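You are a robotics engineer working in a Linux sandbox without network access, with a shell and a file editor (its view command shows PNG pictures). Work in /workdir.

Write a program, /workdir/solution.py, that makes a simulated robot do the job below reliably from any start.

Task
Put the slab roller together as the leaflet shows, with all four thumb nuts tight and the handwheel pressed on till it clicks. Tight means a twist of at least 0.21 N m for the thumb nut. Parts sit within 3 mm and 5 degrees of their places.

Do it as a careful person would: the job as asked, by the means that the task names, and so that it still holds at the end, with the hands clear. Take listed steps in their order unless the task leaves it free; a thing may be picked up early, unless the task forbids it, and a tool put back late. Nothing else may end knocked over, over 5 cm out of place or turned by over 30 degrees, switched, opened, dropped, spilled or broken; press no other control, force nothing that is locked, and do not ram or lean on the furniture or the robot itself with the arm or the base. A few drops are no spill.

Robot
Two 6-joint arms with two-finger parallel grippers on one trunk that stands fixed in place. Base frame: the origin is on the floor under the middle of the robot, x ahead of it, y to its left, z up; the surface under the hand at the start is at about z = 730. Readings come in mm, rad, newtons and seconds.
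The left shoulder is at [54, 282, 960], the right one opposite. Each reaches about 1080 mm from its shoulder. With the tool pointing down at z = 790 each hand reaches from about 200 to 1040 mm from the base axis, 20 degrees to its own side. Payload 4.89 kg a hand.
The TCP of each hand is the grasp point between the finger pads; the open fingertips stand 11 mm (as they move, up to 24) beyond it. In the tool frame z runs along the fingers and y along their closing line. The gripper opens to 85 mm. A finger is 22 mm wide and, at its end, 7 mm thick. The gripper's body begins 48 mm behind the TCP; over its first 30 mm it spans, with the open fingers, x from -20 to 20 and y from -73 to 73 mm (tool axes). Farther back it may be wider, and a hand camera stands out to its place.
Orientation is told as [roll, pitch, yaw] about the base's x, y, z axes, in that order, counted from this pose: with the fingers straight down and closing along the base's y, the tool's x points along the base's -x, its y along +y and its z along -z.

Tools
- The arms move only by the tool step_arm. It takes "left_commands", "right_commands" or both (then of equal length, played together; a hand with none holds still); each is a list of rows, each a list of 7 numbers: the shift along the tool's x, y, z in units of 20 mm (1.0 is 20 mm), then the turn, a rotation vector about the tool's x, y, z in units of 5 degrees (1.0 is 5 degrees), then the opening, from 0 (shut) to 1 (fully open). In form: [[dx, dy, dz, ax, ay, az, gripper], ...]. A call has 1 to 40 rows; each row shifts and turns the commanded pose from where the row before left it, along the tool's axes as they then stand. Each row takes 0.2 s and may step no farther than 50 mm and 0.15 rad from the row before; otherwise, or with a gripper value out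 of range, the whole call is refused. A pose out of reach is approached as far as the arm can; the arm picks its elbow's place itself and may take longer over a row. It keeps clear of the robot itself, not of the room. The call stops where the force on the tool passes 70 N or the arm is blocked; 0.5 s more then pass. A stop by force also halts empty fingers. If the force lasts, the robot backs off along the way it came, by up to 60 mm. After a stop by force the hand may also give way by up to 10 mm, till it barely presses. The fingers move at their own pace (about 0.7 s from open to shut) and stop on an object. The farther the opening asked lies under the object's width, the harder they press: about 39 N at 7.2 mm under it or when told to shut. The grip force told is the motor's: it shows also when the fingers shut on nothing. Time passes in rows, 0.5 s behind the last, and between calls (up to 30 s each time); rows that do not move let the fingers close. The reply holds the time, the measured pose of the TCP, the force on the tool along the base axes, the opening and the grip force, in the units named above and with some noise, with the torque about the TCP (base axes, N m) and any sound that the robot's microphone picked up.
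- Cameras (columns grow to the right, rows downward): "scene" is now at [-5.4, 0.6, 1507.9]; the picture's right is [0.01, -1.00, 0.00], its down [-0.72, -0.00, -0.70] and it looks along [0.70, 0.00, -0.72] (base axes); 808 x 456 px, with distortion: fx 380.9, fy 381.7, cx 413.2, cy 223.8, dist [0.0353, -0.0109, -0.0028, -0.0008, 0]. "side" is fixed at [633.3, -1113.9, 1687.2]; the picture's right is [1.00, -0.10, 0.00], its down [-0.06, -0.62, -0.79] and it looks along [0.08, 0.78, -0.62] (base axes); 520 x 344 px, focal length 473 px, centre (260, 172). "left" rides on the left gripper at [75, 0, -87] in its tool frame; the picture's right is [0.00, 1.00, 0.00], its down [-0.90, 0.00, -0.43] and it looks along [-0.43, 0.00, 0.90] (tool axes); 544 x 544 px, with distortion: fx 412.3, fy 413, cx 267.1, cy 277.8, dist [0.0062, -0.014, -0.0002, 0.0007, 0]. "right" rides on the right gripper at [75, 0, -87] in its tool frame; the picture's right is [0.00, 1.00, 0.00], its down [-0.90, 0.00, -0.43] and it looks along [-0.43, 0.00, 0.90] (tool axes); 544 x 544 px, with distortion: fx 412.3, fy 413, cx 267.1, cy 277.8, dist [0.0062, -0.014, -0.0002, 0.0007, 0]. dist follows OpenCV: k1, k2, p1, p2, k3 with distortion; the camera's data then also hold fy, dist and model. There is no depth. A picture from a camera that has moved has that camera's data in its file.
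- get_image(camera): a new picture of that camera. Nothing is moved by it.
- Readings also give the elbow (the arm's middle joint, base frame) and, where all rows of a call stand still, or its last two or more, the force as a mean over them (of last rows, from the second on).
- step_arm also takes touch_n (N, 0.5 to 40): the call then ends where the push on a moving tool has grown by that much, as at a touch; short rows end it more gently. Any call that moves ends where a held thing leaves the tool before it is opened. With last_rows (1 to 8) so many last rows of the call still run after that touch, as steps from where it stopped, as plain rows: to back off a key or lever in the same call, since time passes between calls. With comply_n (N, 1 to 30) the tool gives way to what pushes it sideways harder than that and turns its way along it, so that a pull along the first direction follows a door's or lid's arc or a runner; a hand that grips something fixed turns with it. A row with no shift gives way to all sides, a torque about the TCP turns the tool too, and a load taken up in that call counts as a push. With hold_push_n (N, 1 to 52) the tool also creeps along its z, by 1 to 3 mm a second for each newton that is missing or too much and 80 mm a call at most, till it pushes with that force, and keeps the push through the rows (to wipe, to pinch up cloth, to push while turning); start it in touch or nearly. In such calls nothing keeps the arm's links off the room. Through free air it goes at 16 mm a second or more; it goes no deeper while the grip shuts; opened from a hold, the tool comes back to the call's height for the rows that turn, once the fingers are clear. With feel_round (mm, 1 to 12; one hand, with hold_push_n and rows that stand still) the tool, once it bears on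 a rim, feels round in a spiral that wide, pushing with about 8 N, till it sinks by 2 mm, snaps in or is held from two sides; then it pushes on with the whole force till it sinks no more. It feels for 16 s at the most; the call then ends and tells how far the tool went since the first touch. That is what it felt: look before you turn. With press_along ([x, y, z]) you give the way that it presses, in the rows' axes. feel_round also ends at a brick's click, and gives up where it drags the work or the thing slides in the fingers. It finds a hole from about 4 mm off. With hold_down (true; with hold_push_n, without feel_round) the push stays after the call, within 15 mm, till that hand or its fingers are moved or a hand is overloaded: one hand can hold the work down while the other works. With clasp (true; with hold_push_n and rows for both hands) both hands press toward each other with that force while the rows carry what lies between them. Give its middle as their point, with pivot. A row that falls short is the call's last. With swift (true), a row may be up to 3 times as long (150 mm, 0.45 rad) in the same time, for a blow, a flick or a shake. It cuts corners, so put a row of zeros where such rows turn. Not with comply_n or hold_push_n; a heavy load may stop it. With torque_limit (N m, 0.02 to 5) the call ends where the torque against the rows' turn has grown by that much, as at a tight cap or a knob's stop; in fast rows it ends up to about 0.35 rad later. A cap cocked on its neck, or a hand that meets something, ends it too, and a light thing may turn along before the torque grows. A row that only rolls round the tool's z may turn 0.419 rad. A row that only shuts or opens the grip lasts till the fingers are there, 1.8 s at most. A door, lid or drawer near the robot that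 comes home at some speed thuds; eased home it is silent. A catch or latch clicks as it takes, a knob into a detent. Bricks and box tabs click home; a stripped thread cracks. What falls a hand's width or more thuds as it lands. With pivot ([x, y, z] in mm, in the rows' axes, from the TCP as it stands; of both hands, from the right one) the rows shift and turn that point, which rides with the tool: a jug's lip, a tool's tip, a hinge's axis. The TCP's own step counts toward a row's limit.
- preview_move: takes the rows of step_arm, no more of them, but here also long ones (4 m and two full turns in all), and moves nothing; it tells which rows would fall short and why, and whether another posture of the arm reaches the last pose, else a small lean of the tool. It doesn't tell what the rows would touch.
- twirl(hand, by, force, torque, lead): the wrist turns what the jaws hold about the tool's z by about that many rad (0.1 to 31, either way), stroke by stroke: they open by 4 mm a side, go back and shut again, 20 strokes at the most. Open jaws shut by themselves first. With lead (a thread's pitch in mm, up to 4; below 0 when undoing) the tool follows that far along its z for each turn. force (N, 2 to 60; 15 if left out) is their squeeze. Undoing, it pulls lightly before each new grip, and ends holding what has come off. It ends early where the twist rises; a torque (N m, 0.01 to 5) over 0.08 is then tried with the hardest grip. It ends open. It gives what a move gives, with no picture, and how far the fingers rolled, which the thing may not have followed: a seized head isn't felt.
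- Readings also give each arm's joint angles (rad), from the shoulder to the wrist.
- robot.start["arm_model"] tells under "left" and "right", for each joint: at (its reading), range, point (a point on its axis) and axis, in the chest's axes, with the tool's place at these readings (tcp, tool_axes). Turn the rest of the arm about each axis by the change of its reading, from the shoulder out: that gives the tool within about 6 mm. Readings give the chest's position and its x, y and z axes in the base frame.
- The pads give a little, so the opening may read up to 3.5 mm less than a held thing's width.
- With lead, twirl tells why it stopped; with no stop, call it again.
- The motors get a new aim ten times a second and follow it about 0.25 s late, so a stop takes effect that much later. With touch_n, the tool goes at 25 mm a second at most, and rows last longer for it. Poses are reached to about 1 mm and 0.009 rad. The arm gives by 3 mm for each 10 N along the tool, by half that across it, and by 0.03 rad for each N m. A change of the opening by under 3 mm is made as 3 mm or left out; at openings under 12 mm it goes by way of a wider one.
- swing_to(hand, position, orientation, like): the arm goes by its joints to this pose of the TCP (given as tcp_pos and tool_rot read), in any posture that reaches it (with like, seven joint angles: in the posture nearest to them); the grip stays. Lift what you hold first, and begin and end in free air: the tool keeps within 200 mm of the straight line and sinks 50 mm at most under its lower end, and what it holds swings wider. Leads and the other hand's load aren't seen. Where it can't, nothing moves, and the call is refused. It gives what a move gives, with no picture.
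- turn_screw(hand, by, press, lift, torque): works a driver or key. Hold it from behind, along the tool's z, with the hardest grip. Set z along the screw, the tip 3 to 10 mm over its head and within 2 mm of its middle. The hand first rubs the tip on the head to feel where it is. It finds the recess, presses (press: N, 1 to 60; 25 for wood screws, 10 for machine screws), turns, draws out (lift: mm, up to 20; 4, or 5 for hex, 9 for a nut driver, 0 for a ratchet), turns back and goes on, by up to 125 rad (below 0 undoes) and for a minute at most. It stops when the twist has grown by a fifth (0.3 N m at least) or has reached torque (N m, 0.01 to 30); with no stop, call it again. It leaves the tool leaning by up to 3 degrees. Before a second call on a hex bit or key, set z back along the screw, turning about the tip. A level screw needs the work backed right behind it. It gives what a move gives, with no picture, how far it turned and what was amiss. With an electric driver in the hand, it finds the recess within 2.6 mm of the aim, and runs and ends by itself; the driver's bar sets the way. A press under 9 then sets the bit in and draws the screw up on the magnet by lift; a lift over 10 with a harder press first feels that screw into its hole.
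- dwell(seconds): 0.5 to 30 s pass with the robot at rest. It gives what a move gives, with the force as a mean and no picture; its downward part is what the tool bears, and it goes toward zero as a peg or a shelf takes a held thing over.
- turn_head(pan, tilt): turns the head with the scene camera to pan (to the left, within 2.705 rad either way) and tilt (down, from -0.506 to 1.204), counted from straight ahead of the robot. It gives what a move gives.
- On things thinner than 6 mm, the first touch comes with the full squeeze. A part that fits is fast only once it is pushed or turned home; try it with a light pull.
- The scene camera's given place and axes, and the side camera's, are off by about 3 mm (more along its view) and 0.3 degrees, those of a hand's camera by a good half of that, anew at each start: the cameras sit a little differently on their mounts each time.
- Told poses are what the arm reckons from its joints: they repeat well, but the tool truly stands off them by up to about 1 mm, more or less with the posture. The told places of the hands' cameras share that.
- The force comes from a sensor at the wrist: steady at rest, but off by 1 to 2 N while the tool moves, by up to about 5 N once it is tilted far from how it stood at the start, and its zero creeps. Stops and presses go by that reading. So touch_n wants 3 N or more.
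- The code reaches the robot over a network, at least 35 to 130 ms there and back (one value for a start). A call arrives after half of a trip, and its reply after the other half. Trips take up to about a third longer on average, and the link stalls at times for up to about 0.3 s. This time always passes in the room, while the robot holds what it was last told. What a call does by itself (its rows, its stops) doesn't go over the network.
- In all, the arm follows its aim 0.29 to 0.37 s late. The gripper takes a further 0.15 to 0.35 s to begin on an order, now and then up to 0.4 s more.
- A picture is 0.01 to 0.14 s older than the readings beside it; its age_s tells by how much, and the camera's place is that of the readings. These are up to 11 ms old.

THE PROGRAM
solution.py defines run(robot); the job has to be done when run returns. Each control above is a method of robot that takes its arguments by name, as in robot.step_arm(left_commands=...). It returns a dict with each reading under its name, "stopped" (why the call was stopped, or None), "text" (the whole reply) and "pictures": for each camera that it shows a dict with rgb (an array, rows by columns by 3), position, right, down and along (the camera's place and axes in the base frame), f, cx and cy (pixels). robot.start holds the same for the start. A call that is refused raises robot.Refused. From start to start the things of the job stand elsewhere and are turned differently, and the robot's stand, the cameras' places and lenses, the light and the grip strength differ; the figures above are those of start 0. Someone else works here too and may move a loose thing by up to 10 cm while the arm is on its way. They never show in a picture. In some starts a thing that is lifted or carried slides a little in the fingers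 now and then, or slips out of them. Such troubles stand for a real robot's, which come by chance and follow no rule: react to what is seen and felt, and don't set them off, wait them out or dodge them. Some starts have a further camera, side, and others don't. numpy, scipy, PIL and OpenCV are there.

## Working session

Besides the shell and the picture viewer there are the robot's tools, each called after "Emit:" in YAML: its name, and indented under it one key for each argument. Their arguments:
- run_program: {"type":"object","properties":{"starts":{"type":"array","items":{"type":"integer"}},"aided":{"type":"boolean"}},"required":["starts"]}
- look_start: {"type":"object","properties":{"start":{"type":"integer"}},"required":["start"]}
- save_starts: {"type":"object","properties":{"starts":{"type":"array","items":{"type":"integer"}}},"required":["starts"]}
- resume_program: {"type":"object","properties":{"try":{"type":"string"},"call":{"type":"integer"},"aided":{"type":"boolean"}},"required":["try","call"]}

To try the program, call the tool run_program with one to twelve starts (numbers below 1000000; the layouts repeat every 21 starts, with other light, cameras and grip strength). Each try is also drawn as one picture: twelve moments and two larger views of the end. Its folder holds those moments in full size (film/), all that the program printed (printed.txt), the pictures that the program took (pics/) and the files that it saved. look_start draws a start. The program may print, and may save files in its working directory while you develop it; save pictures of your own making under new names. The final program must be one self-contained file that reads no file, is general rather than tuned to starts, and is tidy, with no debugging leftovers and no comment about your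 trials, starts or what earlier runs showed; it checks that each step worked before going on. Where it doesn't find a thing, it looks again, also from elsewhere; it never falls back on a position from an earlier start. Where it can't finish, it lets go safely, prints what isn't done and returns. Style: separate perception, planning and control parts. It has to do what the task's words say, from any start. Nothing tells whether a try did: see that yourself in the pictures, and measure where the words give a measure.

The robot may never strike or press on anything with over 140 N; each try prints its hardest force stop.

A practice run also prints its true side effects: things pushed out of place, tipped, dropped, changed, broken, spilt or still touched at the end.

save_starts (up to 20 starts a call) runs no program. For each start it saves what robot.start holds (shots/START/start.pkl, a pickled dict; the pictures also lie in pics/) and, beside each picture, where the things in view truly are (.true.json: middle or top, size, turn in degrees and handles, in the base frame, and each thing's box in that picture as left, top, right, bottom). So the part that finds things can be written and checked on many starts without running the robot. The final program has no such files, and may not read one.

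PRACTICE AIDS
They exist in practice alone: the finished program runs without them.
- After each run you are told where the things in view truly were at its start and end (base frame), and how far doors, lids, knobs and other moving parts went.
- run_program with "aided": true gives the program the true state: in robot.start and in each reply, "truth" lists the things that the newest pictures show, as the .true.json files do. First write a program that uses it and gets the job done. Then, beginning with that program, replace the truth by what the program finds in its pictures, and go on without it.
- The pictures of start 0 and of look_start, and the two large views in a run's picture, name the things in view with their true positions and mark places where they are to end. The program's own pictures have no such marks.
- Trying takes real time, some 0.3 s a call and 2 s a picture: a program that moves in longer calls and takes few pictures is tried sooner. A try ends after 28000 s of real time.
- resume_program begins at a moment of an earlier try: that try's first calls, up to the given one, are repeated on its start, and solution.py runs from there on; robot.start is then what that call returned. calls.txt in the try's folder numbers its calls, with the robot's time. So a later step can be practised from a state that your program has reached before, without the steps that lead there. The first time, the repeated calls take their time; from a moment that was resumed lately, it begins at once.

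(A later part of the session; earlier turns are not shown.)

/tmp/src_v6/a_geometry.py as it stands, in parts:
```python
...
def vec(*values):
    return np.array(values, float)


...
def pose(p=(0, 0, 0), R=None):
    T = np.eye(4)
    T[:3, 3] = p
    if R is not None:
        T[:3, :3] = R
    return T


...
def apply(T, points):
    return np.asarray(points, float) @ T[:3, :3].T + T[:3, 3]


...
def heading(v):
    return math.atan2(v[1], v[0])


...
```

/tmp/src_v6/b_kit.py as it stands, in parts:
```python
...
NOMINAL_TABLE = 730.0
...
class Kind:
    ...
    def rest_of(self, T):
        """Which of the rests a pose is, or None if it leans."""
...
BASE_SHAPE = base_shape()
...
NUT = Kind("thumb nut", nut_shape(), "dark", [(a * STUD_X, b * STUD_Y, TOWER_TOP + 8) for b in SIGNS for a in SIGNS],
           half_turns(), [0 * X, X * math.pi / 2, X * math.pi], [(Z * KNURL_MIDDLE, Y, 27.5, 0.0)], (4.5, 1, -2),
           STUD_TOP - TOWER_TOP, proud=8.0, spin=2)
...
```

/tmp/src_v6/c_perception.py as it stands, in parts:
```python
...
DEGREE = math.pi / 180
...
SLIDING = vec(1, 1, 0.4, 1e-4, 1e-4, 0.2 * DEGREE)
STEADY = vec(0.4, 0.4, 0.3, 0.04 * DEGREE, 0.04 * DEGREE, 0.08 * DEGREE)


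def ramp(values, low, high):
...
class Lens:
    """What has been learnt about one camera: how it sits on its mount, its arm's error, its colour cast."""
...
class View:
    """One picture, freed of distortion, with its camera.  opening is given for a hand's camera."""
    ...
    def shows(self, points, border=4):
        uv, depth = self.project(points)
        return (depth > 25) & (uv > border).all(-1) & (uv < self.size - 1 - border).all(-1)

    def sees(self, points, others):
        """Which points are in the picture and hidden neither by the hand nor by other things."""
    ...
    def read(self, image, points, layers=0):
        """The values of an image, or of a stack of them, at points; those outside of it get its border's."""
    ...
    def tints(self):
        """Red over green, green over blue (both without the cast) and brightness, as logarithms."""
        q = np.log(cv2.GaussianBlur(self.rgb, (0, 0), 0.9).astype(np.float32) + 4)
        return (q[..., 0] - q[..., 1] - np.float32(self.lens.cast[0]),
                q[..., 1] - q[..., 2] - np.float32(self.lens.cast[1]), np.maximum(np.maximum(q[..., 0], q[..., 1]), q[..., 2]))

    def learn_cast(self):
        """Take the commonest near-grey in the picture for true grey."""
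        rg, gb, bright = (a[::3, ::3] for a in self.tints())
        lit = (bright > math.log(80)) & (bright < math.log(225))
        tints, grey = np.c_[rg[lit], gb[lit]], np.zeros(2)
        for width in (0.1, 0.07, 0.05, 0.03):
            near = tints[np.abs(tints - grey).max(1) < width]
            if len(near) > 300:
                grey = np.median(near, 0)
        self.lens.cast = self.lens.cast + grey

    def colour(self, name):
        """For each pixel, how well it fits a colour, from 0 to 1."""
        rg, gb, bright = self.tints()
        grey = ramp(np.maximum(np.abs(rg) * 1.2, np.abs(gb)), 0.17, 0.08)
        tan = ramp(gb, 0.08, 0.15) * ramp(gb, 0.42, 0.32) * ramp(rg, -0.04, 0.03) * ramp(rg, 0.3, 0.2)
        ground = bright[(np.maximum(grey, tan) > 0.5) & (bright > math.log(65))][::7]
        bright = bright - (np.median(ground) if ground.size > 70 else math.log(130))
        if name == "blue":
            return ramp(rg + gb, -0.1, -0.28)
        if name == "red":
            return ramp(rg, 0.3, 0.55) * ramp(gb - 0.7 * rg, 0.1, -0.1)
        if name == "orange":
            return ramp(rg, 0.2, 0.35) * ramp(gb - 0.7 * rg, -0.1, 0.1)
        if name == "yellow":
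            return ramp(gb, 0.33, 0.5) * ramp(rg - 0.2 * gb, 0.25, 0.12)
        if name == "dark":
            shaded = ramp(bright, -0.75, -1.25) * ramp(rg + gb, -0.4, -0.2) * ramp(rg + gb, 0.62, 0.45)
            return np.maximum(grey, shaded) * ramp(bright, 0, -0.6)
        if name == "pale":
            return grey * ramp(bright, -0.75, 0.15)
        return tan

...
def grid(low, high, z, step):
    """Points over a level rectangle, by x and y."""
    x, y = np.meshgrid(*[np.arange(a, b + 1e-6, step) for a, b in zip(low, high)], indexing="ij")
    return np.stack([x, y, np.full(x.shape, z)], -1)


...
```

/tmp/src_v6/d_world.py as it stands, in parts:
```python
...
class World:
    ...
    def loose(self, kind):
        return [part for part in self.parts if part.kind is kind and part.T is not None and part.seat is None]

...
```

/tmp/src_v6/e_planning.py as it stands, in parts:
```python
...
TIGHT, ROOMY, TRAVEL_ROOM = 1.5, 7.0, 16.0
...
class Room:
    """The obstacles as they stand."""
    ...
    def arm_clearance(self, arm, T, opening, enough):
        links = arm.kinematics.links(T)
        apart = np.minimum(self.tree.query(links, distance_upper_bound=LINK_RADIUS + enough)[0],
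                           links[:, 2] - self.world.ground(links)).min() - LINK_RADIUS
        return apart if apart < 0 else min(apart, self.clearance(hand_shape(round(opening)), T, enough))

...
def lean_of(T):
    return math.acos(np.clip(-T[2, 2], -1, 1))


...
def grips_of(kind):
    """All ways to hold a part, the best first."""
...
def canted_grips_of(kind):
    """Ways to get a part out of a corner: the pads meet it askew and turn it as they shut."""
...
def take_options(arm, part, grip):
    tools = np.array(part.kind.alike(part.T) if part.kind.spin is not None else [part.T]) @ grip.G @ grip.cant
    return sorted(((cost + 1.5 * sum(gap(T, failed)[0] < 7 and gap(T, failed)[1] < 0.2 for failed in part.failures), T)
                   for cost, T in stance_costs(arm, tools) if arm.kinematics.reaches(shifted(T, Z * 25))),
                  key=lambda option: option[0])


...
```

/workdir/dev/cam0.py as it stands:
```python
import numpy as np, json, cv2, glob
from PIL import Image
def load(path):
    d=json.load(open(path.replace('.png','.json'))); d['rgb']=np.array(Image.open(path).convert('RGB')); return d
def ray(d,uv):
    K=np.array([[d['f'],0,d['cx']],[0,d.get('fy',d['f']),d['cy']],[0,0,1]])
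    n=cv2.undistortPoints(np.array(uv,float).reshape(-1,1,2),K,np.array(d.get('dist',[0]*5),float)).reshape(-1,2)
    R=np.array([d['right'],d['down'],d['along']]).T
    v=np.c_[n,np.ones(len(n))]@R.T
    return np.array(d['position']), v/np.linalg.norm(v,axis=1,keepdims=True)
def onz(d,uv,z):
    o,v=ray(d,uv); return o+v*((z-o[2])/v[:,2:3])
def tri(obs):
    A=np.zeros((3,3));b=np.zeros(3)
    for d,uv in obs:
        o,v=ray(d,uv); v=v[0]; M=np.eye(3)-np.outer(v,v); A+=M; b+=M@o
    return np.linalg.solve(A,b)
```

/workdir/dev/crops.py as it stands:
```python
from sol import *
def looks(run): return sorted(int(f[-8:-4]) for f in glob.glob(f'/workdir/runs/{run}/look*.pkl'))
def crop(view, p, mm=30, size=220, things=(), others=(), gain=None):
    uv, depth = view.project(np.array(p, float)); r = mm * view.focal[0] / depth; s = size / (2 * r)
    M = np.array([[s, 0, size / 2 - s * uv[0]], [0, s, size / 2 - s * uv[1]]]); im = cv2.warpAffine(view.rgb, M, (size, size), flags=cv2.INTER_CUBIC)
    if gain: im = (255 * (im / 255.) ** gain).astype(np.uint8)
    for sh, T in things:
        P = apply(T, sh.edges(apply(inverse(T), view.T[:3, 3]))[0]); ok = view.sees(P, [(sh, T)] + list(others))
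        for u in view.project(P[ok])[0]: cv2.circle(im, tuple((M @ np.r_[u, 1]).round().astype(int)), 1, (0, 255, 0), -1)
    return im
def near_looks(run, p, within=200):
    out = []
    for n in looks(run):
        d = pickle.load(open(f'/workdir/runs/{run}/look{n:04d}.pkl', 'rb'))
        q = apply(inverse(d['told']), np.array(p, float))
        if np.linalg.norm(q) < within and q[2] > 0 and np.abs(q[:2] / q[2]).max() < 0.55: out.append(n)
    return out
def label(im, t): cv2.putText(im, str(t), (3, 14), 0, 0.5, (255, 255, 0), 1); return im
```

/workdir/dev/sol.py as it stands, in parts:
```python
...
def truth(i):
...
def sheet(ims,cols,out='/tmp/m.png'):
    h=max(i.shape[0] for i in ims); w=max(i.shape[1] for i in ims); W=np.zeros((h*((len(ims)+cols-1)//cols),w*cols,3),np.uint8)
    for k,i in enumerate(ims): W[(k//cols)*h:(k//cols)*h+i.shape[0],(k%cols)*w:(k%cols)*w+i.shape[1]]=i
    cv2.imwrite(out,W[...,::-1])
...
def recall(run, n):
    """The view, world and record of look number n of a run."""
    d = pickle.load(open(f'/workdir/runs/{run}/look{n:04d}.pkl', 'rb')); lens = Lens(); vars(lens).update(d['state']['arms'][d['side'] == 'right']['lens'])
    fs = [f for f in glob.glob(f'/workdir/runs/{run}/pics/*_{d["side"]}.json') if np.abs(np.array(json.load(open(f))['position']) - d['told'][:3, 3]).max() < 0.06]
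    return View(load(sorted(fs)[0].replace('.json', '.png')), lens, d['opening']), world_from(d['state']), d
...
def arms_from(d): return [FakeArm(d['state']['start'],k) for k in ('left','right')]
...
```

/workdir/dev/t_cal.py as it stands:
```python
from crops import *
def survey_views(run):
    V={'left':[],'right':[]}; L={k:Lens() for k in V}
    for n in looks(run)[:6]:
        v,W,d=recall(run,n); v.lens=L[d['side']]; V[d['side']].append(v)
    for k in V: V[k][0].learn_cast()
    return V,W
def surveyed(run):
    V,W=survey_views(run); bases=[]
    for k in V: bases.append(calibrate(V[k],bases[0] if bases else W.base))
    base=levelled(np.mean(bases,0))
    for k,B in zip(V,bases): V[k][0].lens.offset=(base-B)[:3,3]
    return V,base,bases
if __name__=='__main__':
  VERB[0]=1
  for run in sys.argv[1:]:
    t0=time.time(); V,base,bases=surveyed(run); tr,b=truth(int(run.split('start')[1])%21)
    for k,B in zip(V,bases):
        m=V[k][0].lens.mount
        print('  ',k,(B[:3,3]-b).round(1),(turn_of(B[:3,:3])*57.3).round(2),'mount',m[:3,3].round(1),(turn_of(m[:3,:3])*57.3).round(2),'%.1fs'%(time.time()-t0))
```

```bash
cd /workdir/dev && cat > t_cast.py <<'EOF'
from sol import *
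ids=list(range(20))+list(range(1000,1060))
rows=[]
for i in ids:
    s=pickle.load(open(f'/workdir/shots/{i}/start.pkl','rb')); tr,b=truth(i)
    out=f'{i:5} L{i%21:2}'; row=[]
    for cam in ('scene','left','right'):
        v=View(s['pictures'][cam],Lens(),None if cam=='scene' else 85.); v.learn_cast(); c=v.lens.cast.copy(); v.lens.cast=np.zeros(2)
        rg,gb,br=v.tints(); T=pose(b)
        P=apply(T,grid((-100,-50),(110,50),0,10).reshape(-1,3)); ok=v.sees(P,[(BASE_SHAPE,T)])
        pl=[np.median(v.read(a,P[ok])) if ok.sum()>10 else np.nan for a in (rg,gb,br)]
        P=apply(T,grid((-140,-400),(110,400),-14,10).reshape(-1,3)); P=P[np.abs(P[:,1]-b[1])>130]; ok=v.sees(P,[(BASE_SHAPE,T)]+[(k.shape,t) for k,t,_ in tr])
        wd=[np.median(v.read(a,P[ok])) if ok.sum()>10 else np.nan for a in (rg,gb,br)]
        out+=f' | {c[0]:5.2f} {c[1]:5.2f} p {pl[0]:5.2f} {pl[1]:5.2f} {np.exp(pl[2]):3.0f} w {wd[0]:5.2f} {wd[1]:5.2f} {np.exp(wd[2]):3.0f}'
        row.append([*c,*pl,*wd])
    rows.append(row)
    if i>=1000 and i<1030: print(out)
rows=np.array(rows); np.save('/tmp/casts.npy',rows)
for k,cam in enumerate(('scene','left','right')):
    r=rows[:,k]
    print(cam,'cast',np.nanpercentile(r[:,:2],[0,5,50,95,100],axis=0).T)
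    print(' plate',np.nanpercentile(r[:,2:4],[0,5,50,95,100],axis=0).T); print(' wood',np.nanpercentile(r[:,5:7],[0,5,50,95,100],axis=0).T)
    print(' plate-cast',np.nanpercentile(r[:,2:4]-r[:,:2],[0,5,50,95,100],axis=0).T); print(' wood-cast',np.nanpercentile(r[:,5:7]-r[:,:2],[0,5,50,95,100],axis=0).T)
    print(' wood-plate',np.nanpercentile(r[:,5:7]-r[:,2:4],[0,5,50,95,100],axis=0).T)
EOF
python t_cast.py 2>&1 | tail -70
```

```text
 1000 L13 |  0.07  0.12 p -0.20 -0.06 106 w  0.17  0.34 156 |  0.04  0.08 p -0.10 -0.03 138 w  0.16  0.35 125 |  0.03  0.07 p -0.26 -0.10 107 w  0.15  0.33 163
 1001 L14 |  0.10  0.07 p -0.16 -0.09 103 w  0.21  0.31 165 |  0.06  0.06 p   nan   nan nan w  0.18  0.30 140 |  0.03  0.03 p   nan   nan nan w  0.15  0.27 194
 1002 L15 |  0.02  0.07 p -0.21 -0.09 133 w  0.13  0.29 170 |  0.03  0.06 p -0.08 -0.02 155 w  0.15  0.31 142 |  0.06  0.07 p -0.26 -0.11  97 w  0.17  0.30 187
 1003 L16 |  0.01  0.04 p -0.25 -0.13 134 w  0.11  0.25 183 |  0.03  0.04 p   nan   nan nan w  0.14  0.27 146 |  0.02  0.04 p -0.24 -0.11 141 w  0.13  0.27 207
 1004 L17 |  0.10  0.08 p -0.15 -0.10 117 w  0.20  0.29 162 |  0.10  0.09 p -0.06 -0.03 153 w  0.21  0.34 158 |  0.06  0.08 p -0.17 -0.07 111 w  0.18  0.32 176
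 1005 L18 | -0.01  0.01 p -0.32 -0.18  79 w  0.10  0.24 116 | -0.02  0.01 p -0.16 -0.09 124 w  0.10  0.25 104 | -0.01  0.01 p   nan   nan nan w  0.11  0.25 166
 1006 L19 |  0.02  0.06 p -0.26 -0.12  98 w  0.14  0.28 142 |  0.02  0.05 p   nan   nan nan w  0.13  0.28 148 | -0.01  0.03 p -0.29 -0.14  99 w  0.11  0.27 149
 1007 L20 |  0.04  0.06 p -0.24 -0.12 105 w  0.15  0.30 150 |  0.06  0.07 p -0.06 -0.03 120 w  0.18  0.32 123 |  0.02  0.04 p   nan   nan nan w  0.13  0.28 179
 1008 L 0 |  0.05  0.10 p -0.24 -0.12  91 w  0.16  0.31 141 |  0.05  0.09 p   nan   nan nan w  0.17  0.35 128 |  0.08  0.07 p -0.23 -0.12  71 w  0.21  0.33 136
 1009 L 1 |  0.01  0.01 p -0.30 -0.19  95 w  0.13  0.24 129 |  0.01  0.02 p -0.08 -0.09 161 w  0.12  0.23 142 | -0.03 -0.01 p -0.35 -0.21  98 w  0.09  0.23 148
 1010 L 2 |  0.05  0.08 p -0.23 -0.11 113 w  0.16  0.29 156 |  0.02  0.03 p   nan   nan nan w  0.15  0.28 120 | -0.04 -0.00 p -0.34 -0.18 118 w  0.08  0.24 163
 1011 L 3 |  0.05  0.09 p -0.24 -0.10 103 w  0.16  0.31 144 |  0.04  0.07 p   nan   nan nan w  0.16  0.32 121 |  0.03  0.05 p -0.27 -0.13 105 w  0.15  0.29 165
 1012 L 4 |  0.08  0.13 p -0.16 -0.04 106 w  0.19  0.36 148 |  0.08  0.13 p -0.06 -0.01 130 w  0.21  0.39 115 |  0.07  0.09 p -0.20 -0.07  97 w  0.19  0.33 174
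 1013 L 5 |  0.06  0.12 p -0.20 -0.07 108 w  0.17  0.33 153 |  0.05  0.09 p   nan   nan nan w  0.18  0.37 117 |  0.03  0.06 p -0.28 -0.12 115 w  0.14  0.29 198
 1014 L 6 |  0.06  0.11 p -0.23 -0.09  90 w  0.17  0.33 132 |  0.04  0.10 p   nan   nan nan w  0.17  0.37 109 |  0.01  0.07 p -0.31 -0.12  92 w  0.13  0.32 152
 1015 L 7 |  0.04  0.05 p -0.24 -0.14 116 w  0.14  0.26 154 |  0.07  0.04 p   nan   nan nan w  0.19  0.28 118 |  0.07  0.04 p -0.21 -0.14 113 w  0.19  0.29 174
 1016 L 8 |  0.08  0.08 p -0.19 -0.11 114 w  0.19  0.28 157 |  0.05  0.06 p -0.07 -0.05 132 w  0.17  0.32 116 |  0.07  0.05 p -0.22 -0.12 110 w  0.19  0.29 197
 1017 L 9 |  0.01  0.05 p -0.29 -0.15  93 w  0.12  0.26 134 |  0.01  0.04 p   nan   nan nan w  0.13  0.28 121 |  0.03  0.06 p -0.27 -0.12  94 w  0.16  0.31 168
 1018 L10 |  0.01  0.04 p -0.27 -0.15 104 w  0.12  0.25 148 |  0.06  0.04 p -0.13 -0.10 119 w  0.18  0.28 138 |  0.01  0.04 p   nan   nan nan w  0.13  0.29 143
 1019 L11 |  0.03  0.03 p -0.27 -0.17 116 w  0.13  0.23 169 |  0.03  0.04 p -0.11 -0.07 130 w  0.15  0.29 142 | -0.03  0.02 p -0.34 -0.16 110 w  0.09  0.26 168
 1020 L12 |  0.05  0.11 p -0.21 -0.07 127 w  0.15  0.31 193 |  0.02  0.07 p   nan   nan nan w  0.14  0.31 151 |  0.02  0.12 p -0.26 -0.04 113 w  0.13  0.35 210
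 1021 L13 | -0.03  0.06 p -0.28 -0.12 129 w  0.07  0.26 152 |  0.06  0.09 p   nan   nan nan w  0.17  0.33 158 |  0.01  0.05 p -0.27 -0.12 142 w  0.12  0.28 213
 1022 L14 | -0.01  0.07 p -0.31 -0.13  96 w  0.10  0.28 141 |  0.01  0.08 p   nan   nan nan w  0.12  0.33 101 | -0.03  0.03 p -0.34 -0.15  87 w  0.09  0.28 141
 1023 L15 | -0.05  0.04 p -0.33 -0.15 110 w  0.06  0.25 135 |  0.07  0.06 p -0.05 -0.05 121 w  0.20  0.32 121 |  0.04  0.06 p -0.25 -0.11  97 w  0.16  0.31 150
 1024 L16 |  0.06  0.12 p -0.20 -0.06 120 w  0.17  0.34 177 |  0.04  0.10 p -0.07  0.01 136 w  0.16  0.36 122 |  0.01  0.14 p -0.27 -0.03 121 w  0.13  0.38 204
 1025 L17 |  0.02  0.05 p -0.26 -0.14 105 w  0.13  0.25 143 | -0.00  0.02 p -0.07 -0.05 162 w  0.13  0.27 129 |  0.03  0.03 p   nan   nan nan w  0.14  0.27 147
 1026 L18 |  0.03  0.07 p -0.25 -0.13 110 w  0.13  0.28 154 |  0.10  0.12 p -0.03  0.01 139 w  0.21  0.37 147 |  0.07  0.08 p   nan   nan nan w  0.19  0.33 177
 1027 L19 |  0.10  0.07 p -0.16 -0.11 103 w  0.21  0.28 154 |  0.03  0.03 p   nan   nan nan w  0.15  0.26 162 |  0.07  0.05 p -0.21 -0.11  82 w  0.18  0.29 175
 1028 L20 | -0.01  0.04 p -0.28 -0.12 116 w  0.11  0.27 149 | -0.01  0.07 p -0.16 -0.07 154 w  0.10  0.28 136 |  0.01  0.03 p -0.28 -0.14 115 w  0.13  0.26 192
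 1029 L 0 | -0.03  0.04 p -0.32 -0.15 125 w  0.07  0.25 161 |  0.03  0.06 p   nan   nan nan w  0.15  0.31 136 |  0.03  0.05 p -0.27 -0.13 104 w  0.15  0.29 167
scene cast [[-0.05 -0.03  0.04  0.09  0.11]
 [ 0.01  0.03  0.07  0.12  0.14]]
 plate [[-0.36 -0.32 -0.24 -0.16 -0.15]
 [-0.19 -0.17 -0.12 -0.06 -0.04]]
 wood [[0.06 0.07 0.14 0.2  0.22]
 [0.2  0.24 0.28 0.34 0.38]]
 plate-cast [[-0.31 -0.3  -0.28 -0.24 -0.23]
 [-0.22 -0.21 -0.19 -0.16 -0.16]]
 wood-cast [[0.09 0.1  0.11 0.12 0.13]
 [0.19 0.19 0.21 0.24 0.25]]
 wood-plate [[0.33 0.35 0.38 0.41 0.42]
 [0.37 0.38 0.4  0.43 0.45]]
left cast [[-0.03 -0.01  0.04  0.09  0.1 ]
 [-0.04  0.01  0.06  0.12  0.13]]
 plate [[-0.19 -0.17 -0.1  -0.05 -0.03]
 [-0.11 -0.1  -0.05 -0.01  0.01]]
 wood [[0.09 0.1  0.16 0.21 0.21]
 [0.21 0.24 0.32 0.38 0.39]]
 plate-cast [[-0.2  -0.19 -0.14 -0.09 -0.07]
 [-0.17 -0.16 -0.12 -0.08 -0.07]]
 wood-cast [[0.07 0.11 0.12 0.13 0.14]
 [0.15 0.22 0.25 0.27 0.28]]
 wood-plate [[0.19 0.2  0.25 0.31 0.32]
 [0.29 0.32 0.37 0.4  0.44]]
right cast [[-0.05 -0.03  0.03  0.08  0.11]
 [-0.03 -0.    0.05  0.11  0.14]]
 plate [[-0.36 -0.34 -0.27 -0.18 -0.17]
 [-0.21 -0.18 -0.12 -0.06 -0.03]]
 wood [[0.07 0.09 0.15 0.2  0.22]
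 [0.2  0.23 0.29 0.35 0.38]]
 plate-cast [[-0.34 -0.33 -0.3  -0.25 -0.23]
 [-0.23 -0.19 -0.17 -0.16 -0.15]]
 wood-cast [[0.09 0.11 0.12 0.12 0.13]
 [0.18 0.23 0.24 0.26 0.26]]
 wood-plate [[0.35 0.37 0.41 0.44 0.46]
 [0.38 0.39 0.42 0.44 0.45]]
```

```bash
cd /workdir && python - <<'EOF'
import re
p='src/c_perception.py'; s=open(p).read()
old=s[s.index('    def learn_cast(self):'):s.index('    def colour(self, name):')]
new='''    def learn_cast(self):
        """Take that tint for true grey which is common on the table while the wood's beside it is too."""
        spots = grid((400, -500), (1100, 500), NOMINAL_TABLE, 5).reshape(-1, 3)
        tints = np.transpose([self.read(values, spots[self.shows(spots)]) for values in self.tints()])
        tree = cKDTree(tints[(tints[:, 2] > math.log(70)) & (tints[:, 2] < math.log(235)), :2])
        greys = grid((-0.2, -0.2), (0.2, 0.2), 0, 0.01).reshape(-1, 3)[:, :2]
        grey, wood = (tree.query_ball_point(greys + tint, 0.04, return_length=True) for tint in (0, WOOD_TINT))
        if (grey * wood).any():
            near = tree.query_ball_point(greys[(grey * wood).argmax()], 0.04)
            self.lens.cast = self.lens.cast + np.median(tree.data[near], 0)

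'''
s=s.replace(old,new)
s=s.replace("STEADY = vec(0.4, 0.4, 0.3, 0.04 * DEGREE, 0.04 * DEGREE, 0.08 * DEGREE)\n","STEADY = vec(0.4, 0.4, 0.3, 0.04 * DEGREE, 0.04 * DEGREE, 0.08 * DEGREE)\nWOOD_TINT = vec(0.115, 0.235)\n")
open(p,'w').write(s)
EOF
cd dev; cp /tmp/casts.npy /tmp/casts_old.npy; python t_cast.py | tail -36; python - <<'EOF'
import numpy as np
a=np.load('/tmp/casts_old.npy'); b=np.load('/tmp/casts.npy')
d=b[...,:2]-a[...,:2]; print(np.percentile(d.reshape(-1,2),[0,1,5,50,95,99,100],axis=0).round(3).T)
EOF
python t_fb.py ../runs/017_start57/pics/004_scene.png ../runs/017_start57/pics/010_scene.png
```

```text
scene cast [[-0.06 -0.04  0.03  0.09  0.1 ]
 [-0.02  0.01  0.05  0.1   0.13]]
 plate [[-0.36 -0.32 -0.24 -0.16 -0.15]
 [-0.19 -0.17 -0.12 -0.06 -0.04]]
 wood [[0.06 0.07 0.14 0.2  0.22]
 [0.2  0.24 0.28 0.34 0.38]]
 plate-cast [[-0.31 -0.29 -0.27 -0.24 -0.23]
 [-0.19 -0.18 -0.17 -0.15 -0.15]]
 wood-cast [[0.1  0.11 0.11 0.12 0.13]
 [0.21 0.22 0.24 0.25 0.27]]
 wood-plate [[0.33 0.35 0.38 0.41 0.42]
 [0.37 0.38 0.4  0.43 0.45]]
left cast [[-0.03 -0.01  0.04  0.09  0.1 ]
 [-0.03  0.02  0.07  0.12  0.15]]
 plate [[-0.19 -0.17 -0.1  -0.05 -0.03]
 [-0.11 -0.1  -0.05 -0.01  0.01]]
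 wood [[0.09 0.1  0.16 0.21 0.21]
 [0.21 0.24 0.32 0.38 0.39]]
 plate-cast [[-0.2  -0.19 -0.14 -0.09 -0.08]
 [-0.17 -0.16 -0.12 -0.08 -0.07]]
 wood-cast [[0.1  0.11 0.12 0.13 0.13]
 [0.21 0.22 0.24 0.26 0.27]]
 wood-plate [[0.19 0.2  0.25 0.31 0.32]
 [0.29 0.32 0.37 0.4  0.44]]
right cast [[-0.05 -0.03  0.03  0.08  0.11]
 [-0.03 -0.    0.05  0.11  0.14]]
 plate [[-0.36 -0.34 -0.27 -0.18 -0.17]
 [-0.21 -0.18 -0.12 -0.06 -0.03]]
 wood [[0.07 0.09 0.15 0.2  0.22]
 [0.2  0.23 0.29 0.35 0.38]]
 plate-cast [[-0.34 -0.32 -0.3  -0.25 -0.23]
 [-0.2  -0.19 -0.17 -0.16 -0.15]]
 wood-cast [[0.11 0.11 0.12 0.12 0.13]
 [0.22 0.23 0.24 0.25 0.26]]
 wood-plate [[0.35 0.37 0.41 0.44 0.46]
 [0.38 0.39 0.42 0.44 0.45]]
[[-0.032 -0.018 -0.011 -0.     0.007  0.01   0.012]
 [-0.06  -0.04  -0.031 -0.     0.015  0.023  0.03 ]]
../runs/017_start57/pics/004_scene.png [0.19 0.14]
(341.5, -602.5) (195.0, 183.0) 90.0 -108.79999999999995
0 [ 339.72 -598.83  755.92] 0.17268041237113402 0.0
1 [ 342.3  -601.38  757.18] 0.16518650088809947 0.0
2 [ 339.98 -599.69  755.48] 0.19188503803888418 0.14202695
3 [ 341.65 -600.85  757.56] 0.15757575757575756 0.0
(338.5, 606.5) (177.0, 183.0) 0.0 -126.79999999999995
0 [335.95 604.44 755.4 ] 0.09552495697074011 0.0
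1 [338.73 605.31 755.42] 0.11496196111580727 0.0
2 [335.59 604.57 755.23] 0.09885260370697264 0.0
3 [338.95 605.83 755.3 ] 0.10594315245478036 0.0
(665.5, -86.5) (219.0, 237.0) 90.0 -30.799999999999955
0 [668.14 -88.03 756.35] 0.38266199649737304 0.0
1 [657.92 -87.4  760.53] 0.8423728813559322 0.0
2 [667.96 -89.81 756.7 ] 0.40743944636678203 0.0
3 [657.6  -87.51 757.67] 0.9043624161073825 0.67732775
../runs/017_start57/pics/010_scene.png [0.19 0.14]
(364.0, -565.0) (270.0, 228.0) 90.0 11.200000000000045
0 [ 364.38 -564.16  755.74] 0.18664383561643835 0.0
1 [ 364.46 -561.44  755.46] 0.2523686477174849 0.0
2 [ 364.55 -564.17  755.45] 0.2144659377628259 0.15643571
3 [ 363.81 -561.01  755.7 ] 0.24265323257766583 0.0
(665.4999389648438, -85.00001525878906) (236.99996948242188, 221.99996948242188) 0.0 -27.800061035156205
0 [657.56 -86.14 758.5 ] 0.8938640132669984 0.7425406
1 [657.91 -87.02 750.79] 0.392274678111588 0.0
2 [664.11 -86.37 761.52] 0.8189438390611903 0.0
3 [655.95 -88.68 753.66] 0.47305389221556887 0.0
```

```bash
cd /workdir/dev && cat > t_cast2.py <<'EOF'
from sol import *
for run in sorted(glob.glob('/workdir/runs/01[3-7]_*')):
    out=run[-12:]
    for cam,n in (('scene',2),('left',4),('right',4)):
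        out+=' |'
        for f in sorted(glob.glob(run+f'/pics/*_{cam}.png'))[:n]:
            v=View(load(f),Lens()); v.learn_cast(); out+=f' {v.lens.cast[0]*100:3.0f},{v.lens.cast[1]*100:<3.0f}'
    print(out)
EOF
python t_cast2.py
```

```text
/013_start21 |   4,6     5,6   |   1,6     1,6    -0,5     1,6   |   1,4     1,4     1,5     1,4  
/013_start31 |  -1,1    -1,1   |   4,8     4,8     3,5     4,7   |  -1,3    -1,3    -0,4    -1,3  
/013_start32 |   8,13    8,13  |   7,16    7,16    6,14    7,16  |   6,11    6,11    7,12    6,11 
/013_start33 |   2,7     2,7   |   6,8     6,8     6,8     6,8   |   2,5     2,5     3,5     2,5  
/013_start35 |   6,6     6,7   |   3,7     3,7     2,5     3,7   |   7,10    7,10    8,11    7,9  
/013_start36 |   2,1     2,1   |   1,3     1,3     1,3     1,3   |  -2,-0   -2,-0   -2,1    -2,1  
/014_start20 |  14,11   14,11  |  11,12   11,12    9,9    11,12  |   1,4     1,4     2,5     1,4  
/014_start23 |   6,3     7,4   |   1,2     1,3     1,3     1,3   |   3,1     3,1     3,1     3,1  
/014_start24 |   5,4     6,5   |   7,8     8,9     7,7     8,8   |   5,5     5,5     5,6     5,5  
/014_start25 |  -0,7    -0,7   |   1,10   -0,9    -1,6    -0,8   |   5,11    5,11    5,12    5,11 
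/014_start26 |  -0,7     1,7   |   2,8     2,8     1,8     2,8   |  -0,6    -0,6     1,6    -0,6  
/014_start27 |  10,10   10,10  |  10,13   10,13    9,10   10,13  |   7,8     7,8     7,9     7,8  
/015_start28 |  -1,-0   -1,1   |   6,3     5,1     4,-1    5,-0  |   4,2     4,3     5,3     4,2  
/015_start29 |  -2,-1   -2,-1  |  -0,1    -0,1     1,1    -0,1   |  -3,-2   -4,-2   -3,-2   -4,-2 
/015_start30 |   4,4     5,4   |   7,8     7,8     6,6     6,8   |   5,4     5,4     5,5     5,4  
/015_start34 |  -1,4    -1,4   |   3,9     2,8     2,5     2,7   |   3,6     3,6     3,6     3,6  
/015_start37 |   6,9     6,9   |   8,11    8,11    7,9     8,11  |   2,5     1,5     3,7     1,5  
/015_start38 |   2,6     3,7   |   7,9     7,9     6,6     7,9   |   5,4     5,4     5,5     4,4  
016_start102 |   3,9     3,9   |   3,10    3,10    2,8     3,10  |   1,7     1,7     1,8     1,7  
016_start103 |  -1,3    -1,3   |   9,12    9,10    8,8     9,10  |   7,6     7,6     7,7     6,6  
016_start106 |   3,7     3,7   |   4,10    4,10    3,7     4,9   |   4,7     4,7     4,8     4,7  
016_start115 |   6,10    6,11  |   8,14    8,15    6,11    8,15  |   4,9     4,9     5,11    4,9  
016_start117 |   5,7     5,7   |   7,10    7,11    6,10    7,11  |   9,9     9,9    10,10    9,9  
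016_start120 |   5,7     5,7   |   4,7     4,7     3,5     4,7   |   5,8     5,8     5,9     5,8  
/017_start39 |   2,6     2,6   |   6,10    6,10    5,8     6,10  |   4,4     4,4     4,5     4,4  
/017_start40 |  -3,-2   -3,-2  |   1,1     1,2     1,1     1,1   |  -4,-5   -3,-5   -3,-5   -3,-4 
/017_start43 |   8,6     8,6   |   3,9     3,8     1,5     2,7   |  -1,3    -1,3    -1,3    -1,3  
/017_start52 |   7,9     7,9   |   6,8     6,7     5,5     6,7   |   8,8     8,8     9,8     8,8  
/017_start54 |   8,13    7,12  |   7,15    7,15    6,13    7,15  |   6,10    6,10    6,12    6,10 
/017_start57 |  18,14   19,14  |   6,9   |  -0,4  
```

```bash
cd /workdir && sed -i 's/greys = grid((-0.2, -0.2), (0.2, 0.2), 0, 0.01)/greys = grid((-0.25, -0.25), (0.25, 0.25), 0, 0.01)/' src/c_perception.py && grep -n "TROUBLE" runs/017_start52/log.txt | head -5; dev/ev.sh 017_start52 0 2000 170 | grep -n -m1 -B14 -A25 TROUBLE; ls runs/017_start52/*.pkl | tail -50 | xargs -n1 basename | tr '\n' ' '; cat dev/t_v.py; ls dev
```

```text
377:    TROUBLE the fingers missed the thumb nut
487:    TROUBLE no hand can take the thumb nut
494:    TROUBLE no hand can take the thumb nut
500:    TROUBLE no hand can take the thumb nut
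506:    TROUBLE no hand can take the thumb nut
97-199 base 0.87 [0.09 -0.39 0.38 -0. -0. -0.03]
98-199 at seat nut 0.0 0.93 0.9 [-0.45 0.34 1.17 0.37 0.25 0.01]
99-199 PLAN nut seat right c0.9 g0.0 w27.5 take 0.1 l0 o14 put 0.0 l0 s0 from [810. -234. 750.]
100-201 close look nut 1.49 [0.29 0.87 0.41 -0. 0.05 -0. ]
101-209 in hand nut 0.91 [0.12 -0.03 0.01 -0.21 -0.13 -0. ]
102-209 base 0.86 [0.02 0.37 0.52 -0. -0. -0.04]
103-212 left 8.4 aside [-0.13 -0.21 8.36]
104-215 base 0.86 [-0.12 -0.29 0.38 -0. -0. 0.03]
105-215 at seat nut 8.0 0.96 0.9 [-0.53 0.24 8.74 0.25 0.63 -0. ]
106-228 base 0.88 [-0.25 0.19 0.57 -0. -0. -0.04]
107-228 at seat nut 0.0 0.99 0.89 [-0.38 0.14 1.05 -0.06 0.32 -0. ]
108-228 PLAN nut REST right c17.6 g1.8 w27.5 take 3.6 l44 o14 put 11.3 l45 s2.5 from [844. -398. 738.]
109-230 close look nut 1.47 [-2.07 1.55 1.44 0.02 -0.72 -0. ]
110-232 close look nut 1.45 [0.18 0.47 0.39 -0.03 -0.93 -0. ]
111:238 TROUBLE the fingers missed the nut
112-243 base 0.65 [-0.7 -0.86 -0.03 0. -0. 0.08]
113-243 find nut 0.63 1.5 [178.51 -328.11 -17.58]
114-243 PLAN nut REST right c18.1 g1.0 w27.5 take 0.1 l1 o14 put 16.2 l0 s0 from [837. -415. 738.]
115-246 close look nut 1.5 [-0.51 -0.18 1.5 -0.06 -0.91 0. ]
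116-248 close look nut 1.41 [0.33 -0.1 -0.42 0.12 -0.78 0. ]
117-259 PLAN nut REST right c17.8 g1.8 w27.5 take 3.8 l45 o14 put 11.4 l45 s2.5 from [784. -357. 750.]
118-262 close look nut 1.52 [0.29 0.98 2.32 -0.19 0.01 -0. ]
119-264 close look nut 1.5 [0.05 0.11 -0.03 0.06 0.04 0. ]
120-274 PLAN nut REST right c5.9 g0.5 w27.5 take 1.0 l30 o14 put 3.7 l40 s2.5 from [739. -298. 755.]
121-277 close look nut 1.13 [-1.16 3.92 1.66 6.71 -11.61 1.61]
122-279 close look nut 1.32 [-1.72 3.56 -0.17 0.22 -0.38 1.49]
123-289 PLAN nut seat right c0.9 g0.0 w27.5 take 0.1 l0 o14 put 0.1 l0 s0 from [786. -355. 750.]
124-292 close look nut 1.56 [0.23 0.97 0.42 0.02 -0.01 0. ]
125-300 in hand nut 0.84 [0.22 -0. -0.17 -0.02 -0.18 -0. ]
126-300 base 0.71 [1.44 0.54 -0.06 -0. 0. 0.05]
127-304 left 8.3 aside [0.17 0.83 8.29]
128-307 base 0.74 [-0.11 0.12 0.33 -0. -0. -0.03]
129-307 at seat nut 8.0 0.93 0.91 [0.11 0.96 8.9 1.24 0.28 0. ]
130-319 base 0.88 [-0.19 0.25 0.4 -0. -0. -0.13]
131-319 at seat nut 0.0 0.87 0.89 [-0.46 0.04 1.01 -0.31 -0.15 -0.01]
132-319 TROUBLE no hand can take the nut
133-324 base 0.72 [-0.08 -0.47 -0. -0. -0. 0.04]
134-324 TROUBLE no hand can take the nut
135-328 base 0.75 [0.23 -0.07 0. -0. -0. 0.05]
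136-328 TROUBLE no hand can take the nut
look0277.pkl look0279.pkl look0292.pkl look0300.pkl look0307.pkl look0319.pkl look0322.pkl look0324.pkl look0326.pkl look0328.pkl look0330.pkl look0332.pkl look0334.pkl look0336.pkl look0338.pkl look0340.pkl look0342.pkl look0344.pkl look0346.pkl look0348.pkl look0350.pkl look0352.pkl look0354.pkl look0356.pkl look0358.pkl look0360.pkl look0362.pkl look0364.pkl look0366.pkl look0368.pkl look0370.pkl look0372.pkl state0024.pkl state0041.pkl state0059.pkl state0075.pkl state0094.pkl state0110.pkl state0131.pkl state0147.pkl state0164.pkl state0185.pkl state0199.pkl state0215.pkl state0228.pkl state0259.pkl state0274.pkl state0289.pkl state0307.pkl state0319.pkl from crops import *
# t_v.py RUN x,y,z mm kind look...
run=sys.argv[1]; p=vec(*map(float,sys.argv[2].split(','))); mm=float(sys.argv[3]); kind=KINDS.get(sys.argv[4]); ims=[]
for n in map(int,sys.argv[5:]):
    v,W,d=recall(run,n); ims.append(label(crop(v,p,mm,400,[(kind.shape,q.T) for q in W.parts if q.kind is kind and q.T is not None],[(BASE_SHAPE,W.base)],0.7),n))
sheet(ims,4,os.environ.get('OUT','/tmp/m.png'))
cam0.py
chk1.py
colstat.py
crops.py
ev.sh
exp_lib.py
fit_all.py
fit_base.py
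fit_base_def.py
fit_fing.py
fit_wheel.py
geofit.py
leaf.py
lg.sh
lib0.py
mont.py
rect_grip.py
sol.py
t_base.py
t_cal.py
t_cal2.py
t_cal3.py
t_cal4.py
t_cast.py
t_cast2.py
t_chock.py
t_dark.py
t_drv.py
t_false.py
t_false2.py
t_fb.py
t_find.py
t_flip.py
t_flip2.py
t_leaf.py
t_leaf2.py
t_leaf3.py
t_leaf4.py
t_mask.py
t_nut0.py
t_nut1.py
t_nut2.py
t_nut3.py
t_nut4.py
t_nut5.py
t_plan.py
t_regrip.py
t_rum.py
t_self.py
t_stuck.py
t_stuck2.py
t_stuck3.py
t_survey.py
t_v.py
t_wheel.py
t_wheel2.py
t_wheel3.py
t_wheel4.py
wrap.py
x_drop.py
x_fast.py
x_nut.py
x_survey.py
x_wheel.py
```

```bash
cd /workdir/dev && cat > t_52.py <<'EOF'
from crops import *
v,W,d=recall('017_start52',324); arms=arms_from(d)
print(W.base[:3,3], W.board, W.fixtures[0][1][:3,3], heading(W.fixtures[0][1][:3,0])/DEGREE)
nut=W.loose(NUT)[0]; print(nut.T, nut.score, NUT.rest_of(nut.T))
for a in arms: print(a.side,a.kinematics.shoulder)
room=Room(W,nut)
for name,grips in (('plain',grips_of(NUT)),('cant',canted_grips_of(NUT))):
    res=[]
    for arm in arms:
        for g in grips:
            for c,T in take_options(arm,nut,g):
                res.append((round(float(room.arm_clearance(arm,T,g.width+6,ROOMY)),1),arm.side,round(lean_of(T)/DEGREE),round(g.cost,1)))
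    print(name,len(grips),len(res),sorted(res)[::-1][:12])
ims=[label(crop(recall('017_start52',n)[0],nut.T[:3,3],mm,400,[(NUT.shape,nut.T)]*(mm<50),[],0.8),n) for n in (322,324) for mm in (35,160)]
sheet(ims,4)
EOF
python t_52.py
```

```text
[658.16 -86.61 755.65] [[-194.47 -427.27]
 [ 153.79  451.13]] [864.25 197.25 729.97] 0.22410814194164314
[[  0.47   0.02   0.88 881.16]
 [  0.09   0.99  -0.07  45.26]
 [ -0.88   0.11   0.47 743.16]
 [  0.     0.     0.     1.  ]] 1.2570026536782584 None
left [ 59.93 419.92 960.2 ]
right [  60.27 -420.08  960.2 ]
plain 216 717 [(-0.3, 'right', 37, 1.3), (-0.3, 'left', 48, 0.8), (-0.3, 'left', 48, 0.8), (-0.6, 'right', 37, 0.5), (-0.6, 'left', 37, 1.3), (-0.6, 'left', 37, 1.3), (-0.9, 'right', 24, 0.8), (-0.9, 'right', 24, 0.8), (-0.9, 'left', 24, 0.8), (-0.9, 'left', 24, 0.8), (-1.0, 'left', 37, 1.8), (-1.0, 'left', 37, 1.8)]
cant 1728 6026 [(-0.0, 'right', 42, np.float64(3.7)), (-0.0, 'right', 35, np.float64(3.2)), (-0.0, 'right', 26, np.float64(2.9)), (-0.0, 'right', 26, np.float64(2.9)), (-0.0, 'left', 43, np.float64(3.9)), (-0.0, 'left', 40, np.float64(4.3)), (-0.0, 'left', 40, np.float64(4.3)), (-0.1, 'right', 35, np.float64(2.9)), (-0.1, 'right', 26, np.float64(2.9)), (-0.1, 'left', 50, np.float64(4.3)), (-0.1, 'left', 50, np.float64(3.4)), (-0.1, 'left', 46, np.float64(5.3))]
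```

View /tmp/m.png

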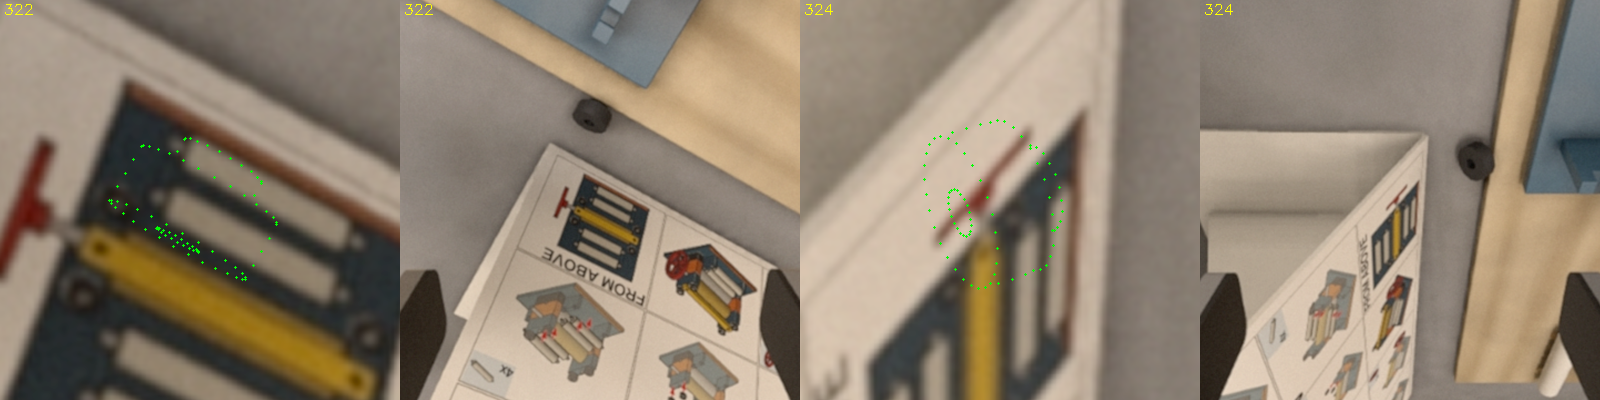

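```bash
cd /workdir && grep -n "thumb nut\|survey\|leaflet" runs/017_start52/log.txt | head -30 | cut -c1-200; cat dev/t_survey.py; cat dev/wrap.py | head -90
```

```text
18:    leaflet 1.61 [array([669.], dtype=float32), array([676.], dtype=float32), array([523.], dtype=float32), array([203.], dtype=float32), array([560.], dtype=float32), array([216.], dtype=float32)]
35:    find thumb nut 0.74 1.54 [ 151.98 -146.75   -6.02]
36:    find thumb nut 0.77 1.43 [ 185.91 -311.3   -16.93]
37:    find thumb nut 0.64 1.21 [165.33  92.66 -14.47]
38:    find thumb nut 0.76 1.53 [  59.13 -293.97   -6.02]
39:    find thumb nut 0.31 0.36 [-237.01  -60.19  -18.02]
40:    find thumb nut 0.3 0.37 [-102.85  462.08  -18.12]
41:    find thumb nut 0.32 0.12 [252.57 112.34 -17.99]
42:    find thumb nut 0.33 1.26 [223.51 131.48 -12.49]
49:    review thumb nut 1.35 0.6
50:    review thumb nut 1.39 1.6
51:    review thumb nut 1.41 1.5
63:    review thumb nut 1.36 0.4
64:    review thumb nut 1.41 0.4
65:    review thumb nut 1.45 0.5
71:    survey [657.79 -86.45 755.65] []
278:PLAN thumb nut seat right c1.2 g0.0 w27.5 take 0.2 l0 o14 put 0.1 l0 s0 from [ 717. -381.  749.] real 526 cpu 89
283:    close look thumb nut 1.53 [ 0.18 -0.16  0.61 -0.05  0.02  0.  ]
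292:    in hand thumb nut 0.98 [ 0.03 -0.01 -0.3   0.03 -0.33  0.  ]
305:    at seat thumb nut 8.0 0.9 0.9 [-0.14  0.13  7.95 -0.55  0.4  -0.01]
322:    at seat thumb nut 0.0 0.93 0.9 [-0.45  0.34  1.17  0.37  0.25  0.01]
324:PLAN thumb nut seat right c0.9 g0.0 w27.5 take 0.1 l0 o14 put 0.0 l0 s0 from [ 810. -234.  750.] real 928 cpu 92
327:    close look thumb nut 1.49 [ 0.29  0.87  0.41 -0.    0.05 -0.  ]
336:    in hand thumb nut 0.91 [ 0.12 -0.03  0.01 -0.21 -0.13 -0.  ]
346:    at seat thumb nut 8.0 0.96 0.9 [-0.53  0.24  8.74  0.25  0.63 -0.  ]
362:    at seat thumb nut 0.0 0.99 0.89 [-0.38  0.14  1.05 -0.06  0.32 -0.  ]
364:PLAN thumb nut REST right c17.6 g1.8 w27.5 take 3.6 l44 o14 put 11.3 l45 s2.5 from [ 844. -398.  738.] real 1268 cpu 109
367:    close look thumb nut 1.47 [-2.07  1.55  1.44  0.02 -0.72 -0.  ]
370:    close look thumb nut 1.45 [ 0.18  0.47  0.39 -0.03 -0.93 -0.  ]
377:    TROUBLE the fingers missed the thumb nut
from t_cal import *
for run in sys.argv[1:]:
    V,base,bases=surveyed(run); tr,b=truth(int(run.split('start')[1])%21); views=V['left']+V['right']
    s=pickle.load(open(sorted(glob.glob(f'/workdir/runs/{run}/state*.pkl'))[0],'rb'))
    W=World(base,s['board'],None); W.fixtures=[f for f in world_from(s).fixtures if f[0] is LEAFLET_SHAPE]; t0=time.time(); VERB[0]=int(os.environ.get('V',0)); W.find_all(views); VERB[0]=0
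    print(run,'%.0fs'%(time.time()-t0),'missing',[p.kind.name for p in W.missing()])
    for p in W.parts:
        if p.T is None: continue
        c=[(np.linalg.norm(T[:3,3]-p.T[:3,3]),t,T) for k,T,t in tr if k is p.kind]
        if c:
            d,t,T=min(c,key=lambda o:o[0]); a=gap(p.kind.nearest(p.T,T),T)[1]
            if d>2.2 or a>0.1 or (p.kind is NUT and (t['tilt'] or p.T[2,2]<0.99)): print('   ',p.kind.name,p.T[:3,3].round(1),p.T[:3,2].round(2),'off %.1f'%d,'ang %.0f'%(a*57),'tilt',t.get('tilt'))


# ---------------- dev wrapper ----------------
import pickle, base64, time, traceback, zlib
np.set_printoptions(precision=2, suppress=True, linewidth=220)
_LOG = open('log.txt', 'w'); _N = [0]; _T0 = time.time()
def note(*a): print(f'   ', *a, file=_LOG, flush=True)
def note_call(arm, goal, options):
    r = arm.reply; heard = [l for l in r['text'].splitlines() if l.startswith('heard') or 'tool went' in l]
    heard += [] if bool(r.get('heard')) == any(l.startswith('heard') for l in heard) else ['HEARDKEY?']
    print(f"#{_N[0]} {r['t']:.1f} {arm.side[0]} {arm.tcp[:3,3].round(1)} e{(arm.tcp-goal)[:3,3].round(1)} r{(offset_from(arm.tcp,goal)[3:]*57.3).round(1)} F{arm.force} o{arm.opening}/{arm.grip:.0f}",
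          {k: v for k, v in options.items() if k != 'press_along'} or '', (arm.stopped or '')[:150], *heard, file=_LOG, flush=True)
def note_plan(P):
    g = P.grip
    print(f'PLAN {P.part.kind.name} {"seat" if P.seat is not None else "REST"} {P.arm.side} c{P.cost:.1f} g{g.cost:.1f} w{g.width} take {P.take.cost:.1f} l{lean_of(P.take.tool)/DEGREE:.0f} o{P.take.opening-g.width:.0f} put {P.put.cost:.1f} l{lean_of(P.put.tool)/DEGREE:.0f} s{P.put.short} from {P.part.T[:3,3].round()} real {time.time()-_T0:.0f} cpu {time.process_time():.0f}', file=_LOG, flush=True)
_SHAPES = {'base': BASE_SHAPE, 'leaflet': LEAFLET_SHAPE, **{k.name: k.stand for k in STEPS if k.stand is not None}}
_START = {}
def state_of(job):
    w = job.world; names = {id(v): k for k, v in _SHAPES.items()}
    return dict(start=_START, n=_N[0], base=w.base, board=w.board, fixtures=[(names[id(s)], T) for s, T in w.fixtures],
                site=w.site, parts=[{k: v for k, v in vars(p).items() if k != 'kind'} for p in w.parts], scene=vars(job.scene_lens),
                arms=[dict(lens=vars(a.lens), bias=a.bias, parked=a.parked, grip=a.grip, aim=a.aim) for a in job.arms])
def note_state(job):
    pickle.dump(state_of(job), open(f'state{_N[0]:04d}.pkl', 'wb')); print('STATE', _N[0], file=_LOG, flush=True)
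def restore(job, s):
    w = job.world = World(s['base'], s['board'], None); w.fixtures = [(_SHAPES[k], T) for k, T in s['fixtures']]
    w.site = s.get('site', s['base'])
    for p, d in zip(w.parts, s['parts']):
        vars(p).update(d); p.score = d.get("score", 1.5 if d.get("sure", True) else 1.1)
        if p.seat is not None: p.seat = min(p.kind.seats, key=lambda q: gap(q, p.seat)[0]); p.fast = d.get('fast', True)
    vars(job.scene_lens).update(s['scene'])
    for a, d in zip(job.arms, s['arms']):
        vars(a.lens).update(d['lens']); a.bias, a.parked, a.grip, a.aim = d['bias'], d['parked'], d['grip'], d['aim']
class _Proxy:
    def __init__(s, robot): s._r = robot; s.start = robot.start; s.Refused = robot.Refused
    def __getattr__(s, name):
        f = getattr(s._r, name)
        def call(**k):
            _N[0] += 1; return f(**k)
        return call
_look = Arm.look
def _saving_look(arm):
    v = _look(arm); print(f'#{_N[0]} look {arm.side} bias {arm.bias}', file=_LOG, flush=True)
    if _JOB[0].world is not None:
        pickle.dump(dict(side=arm.side, opening=v.opening, told=v.told, state=state_of(_JOB[0]), held=arm.held, part=None if arm.part is None else _JOB[0].world.parts.index(arm.part)), open(f'look{_N[0]:04d}.pkl', 'wb'))
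    return v
Arm.look = _saving_look
_JOB = [None]; _init = Job.__init__
def _job_init(self, robot): _init(self, robot); _JOB[0] = self
Job.__init__ = _job_init
_run = run
def run(robot):
    p = _Proxy(robot)
    try:
        if RESUME:
            s = pickle.loads(zlib.decompress(base64.b64decode(RESUME))); p.start = {**s['start'], **{k: v for k, v in robot.start.items() if k not in s['start']}}
            _START.update(s['start']); _N[0] = s['n']
            def resumed(self): restore(self, s)
            Job.survey = resumed
        else:
            _START.update({k: robot.start[k] for k in ('arm_model', 'chest position', 'chest axes')})
        _run(p)
    except Exception:
        traceback.print_exc(); traceback.print_exc(file=_LOG)
    print('calls', _N[0], 'real %.0f cpu %.0f' % (time.time() - _T0, time.process_time()), file=_LOG, flush=True)
```

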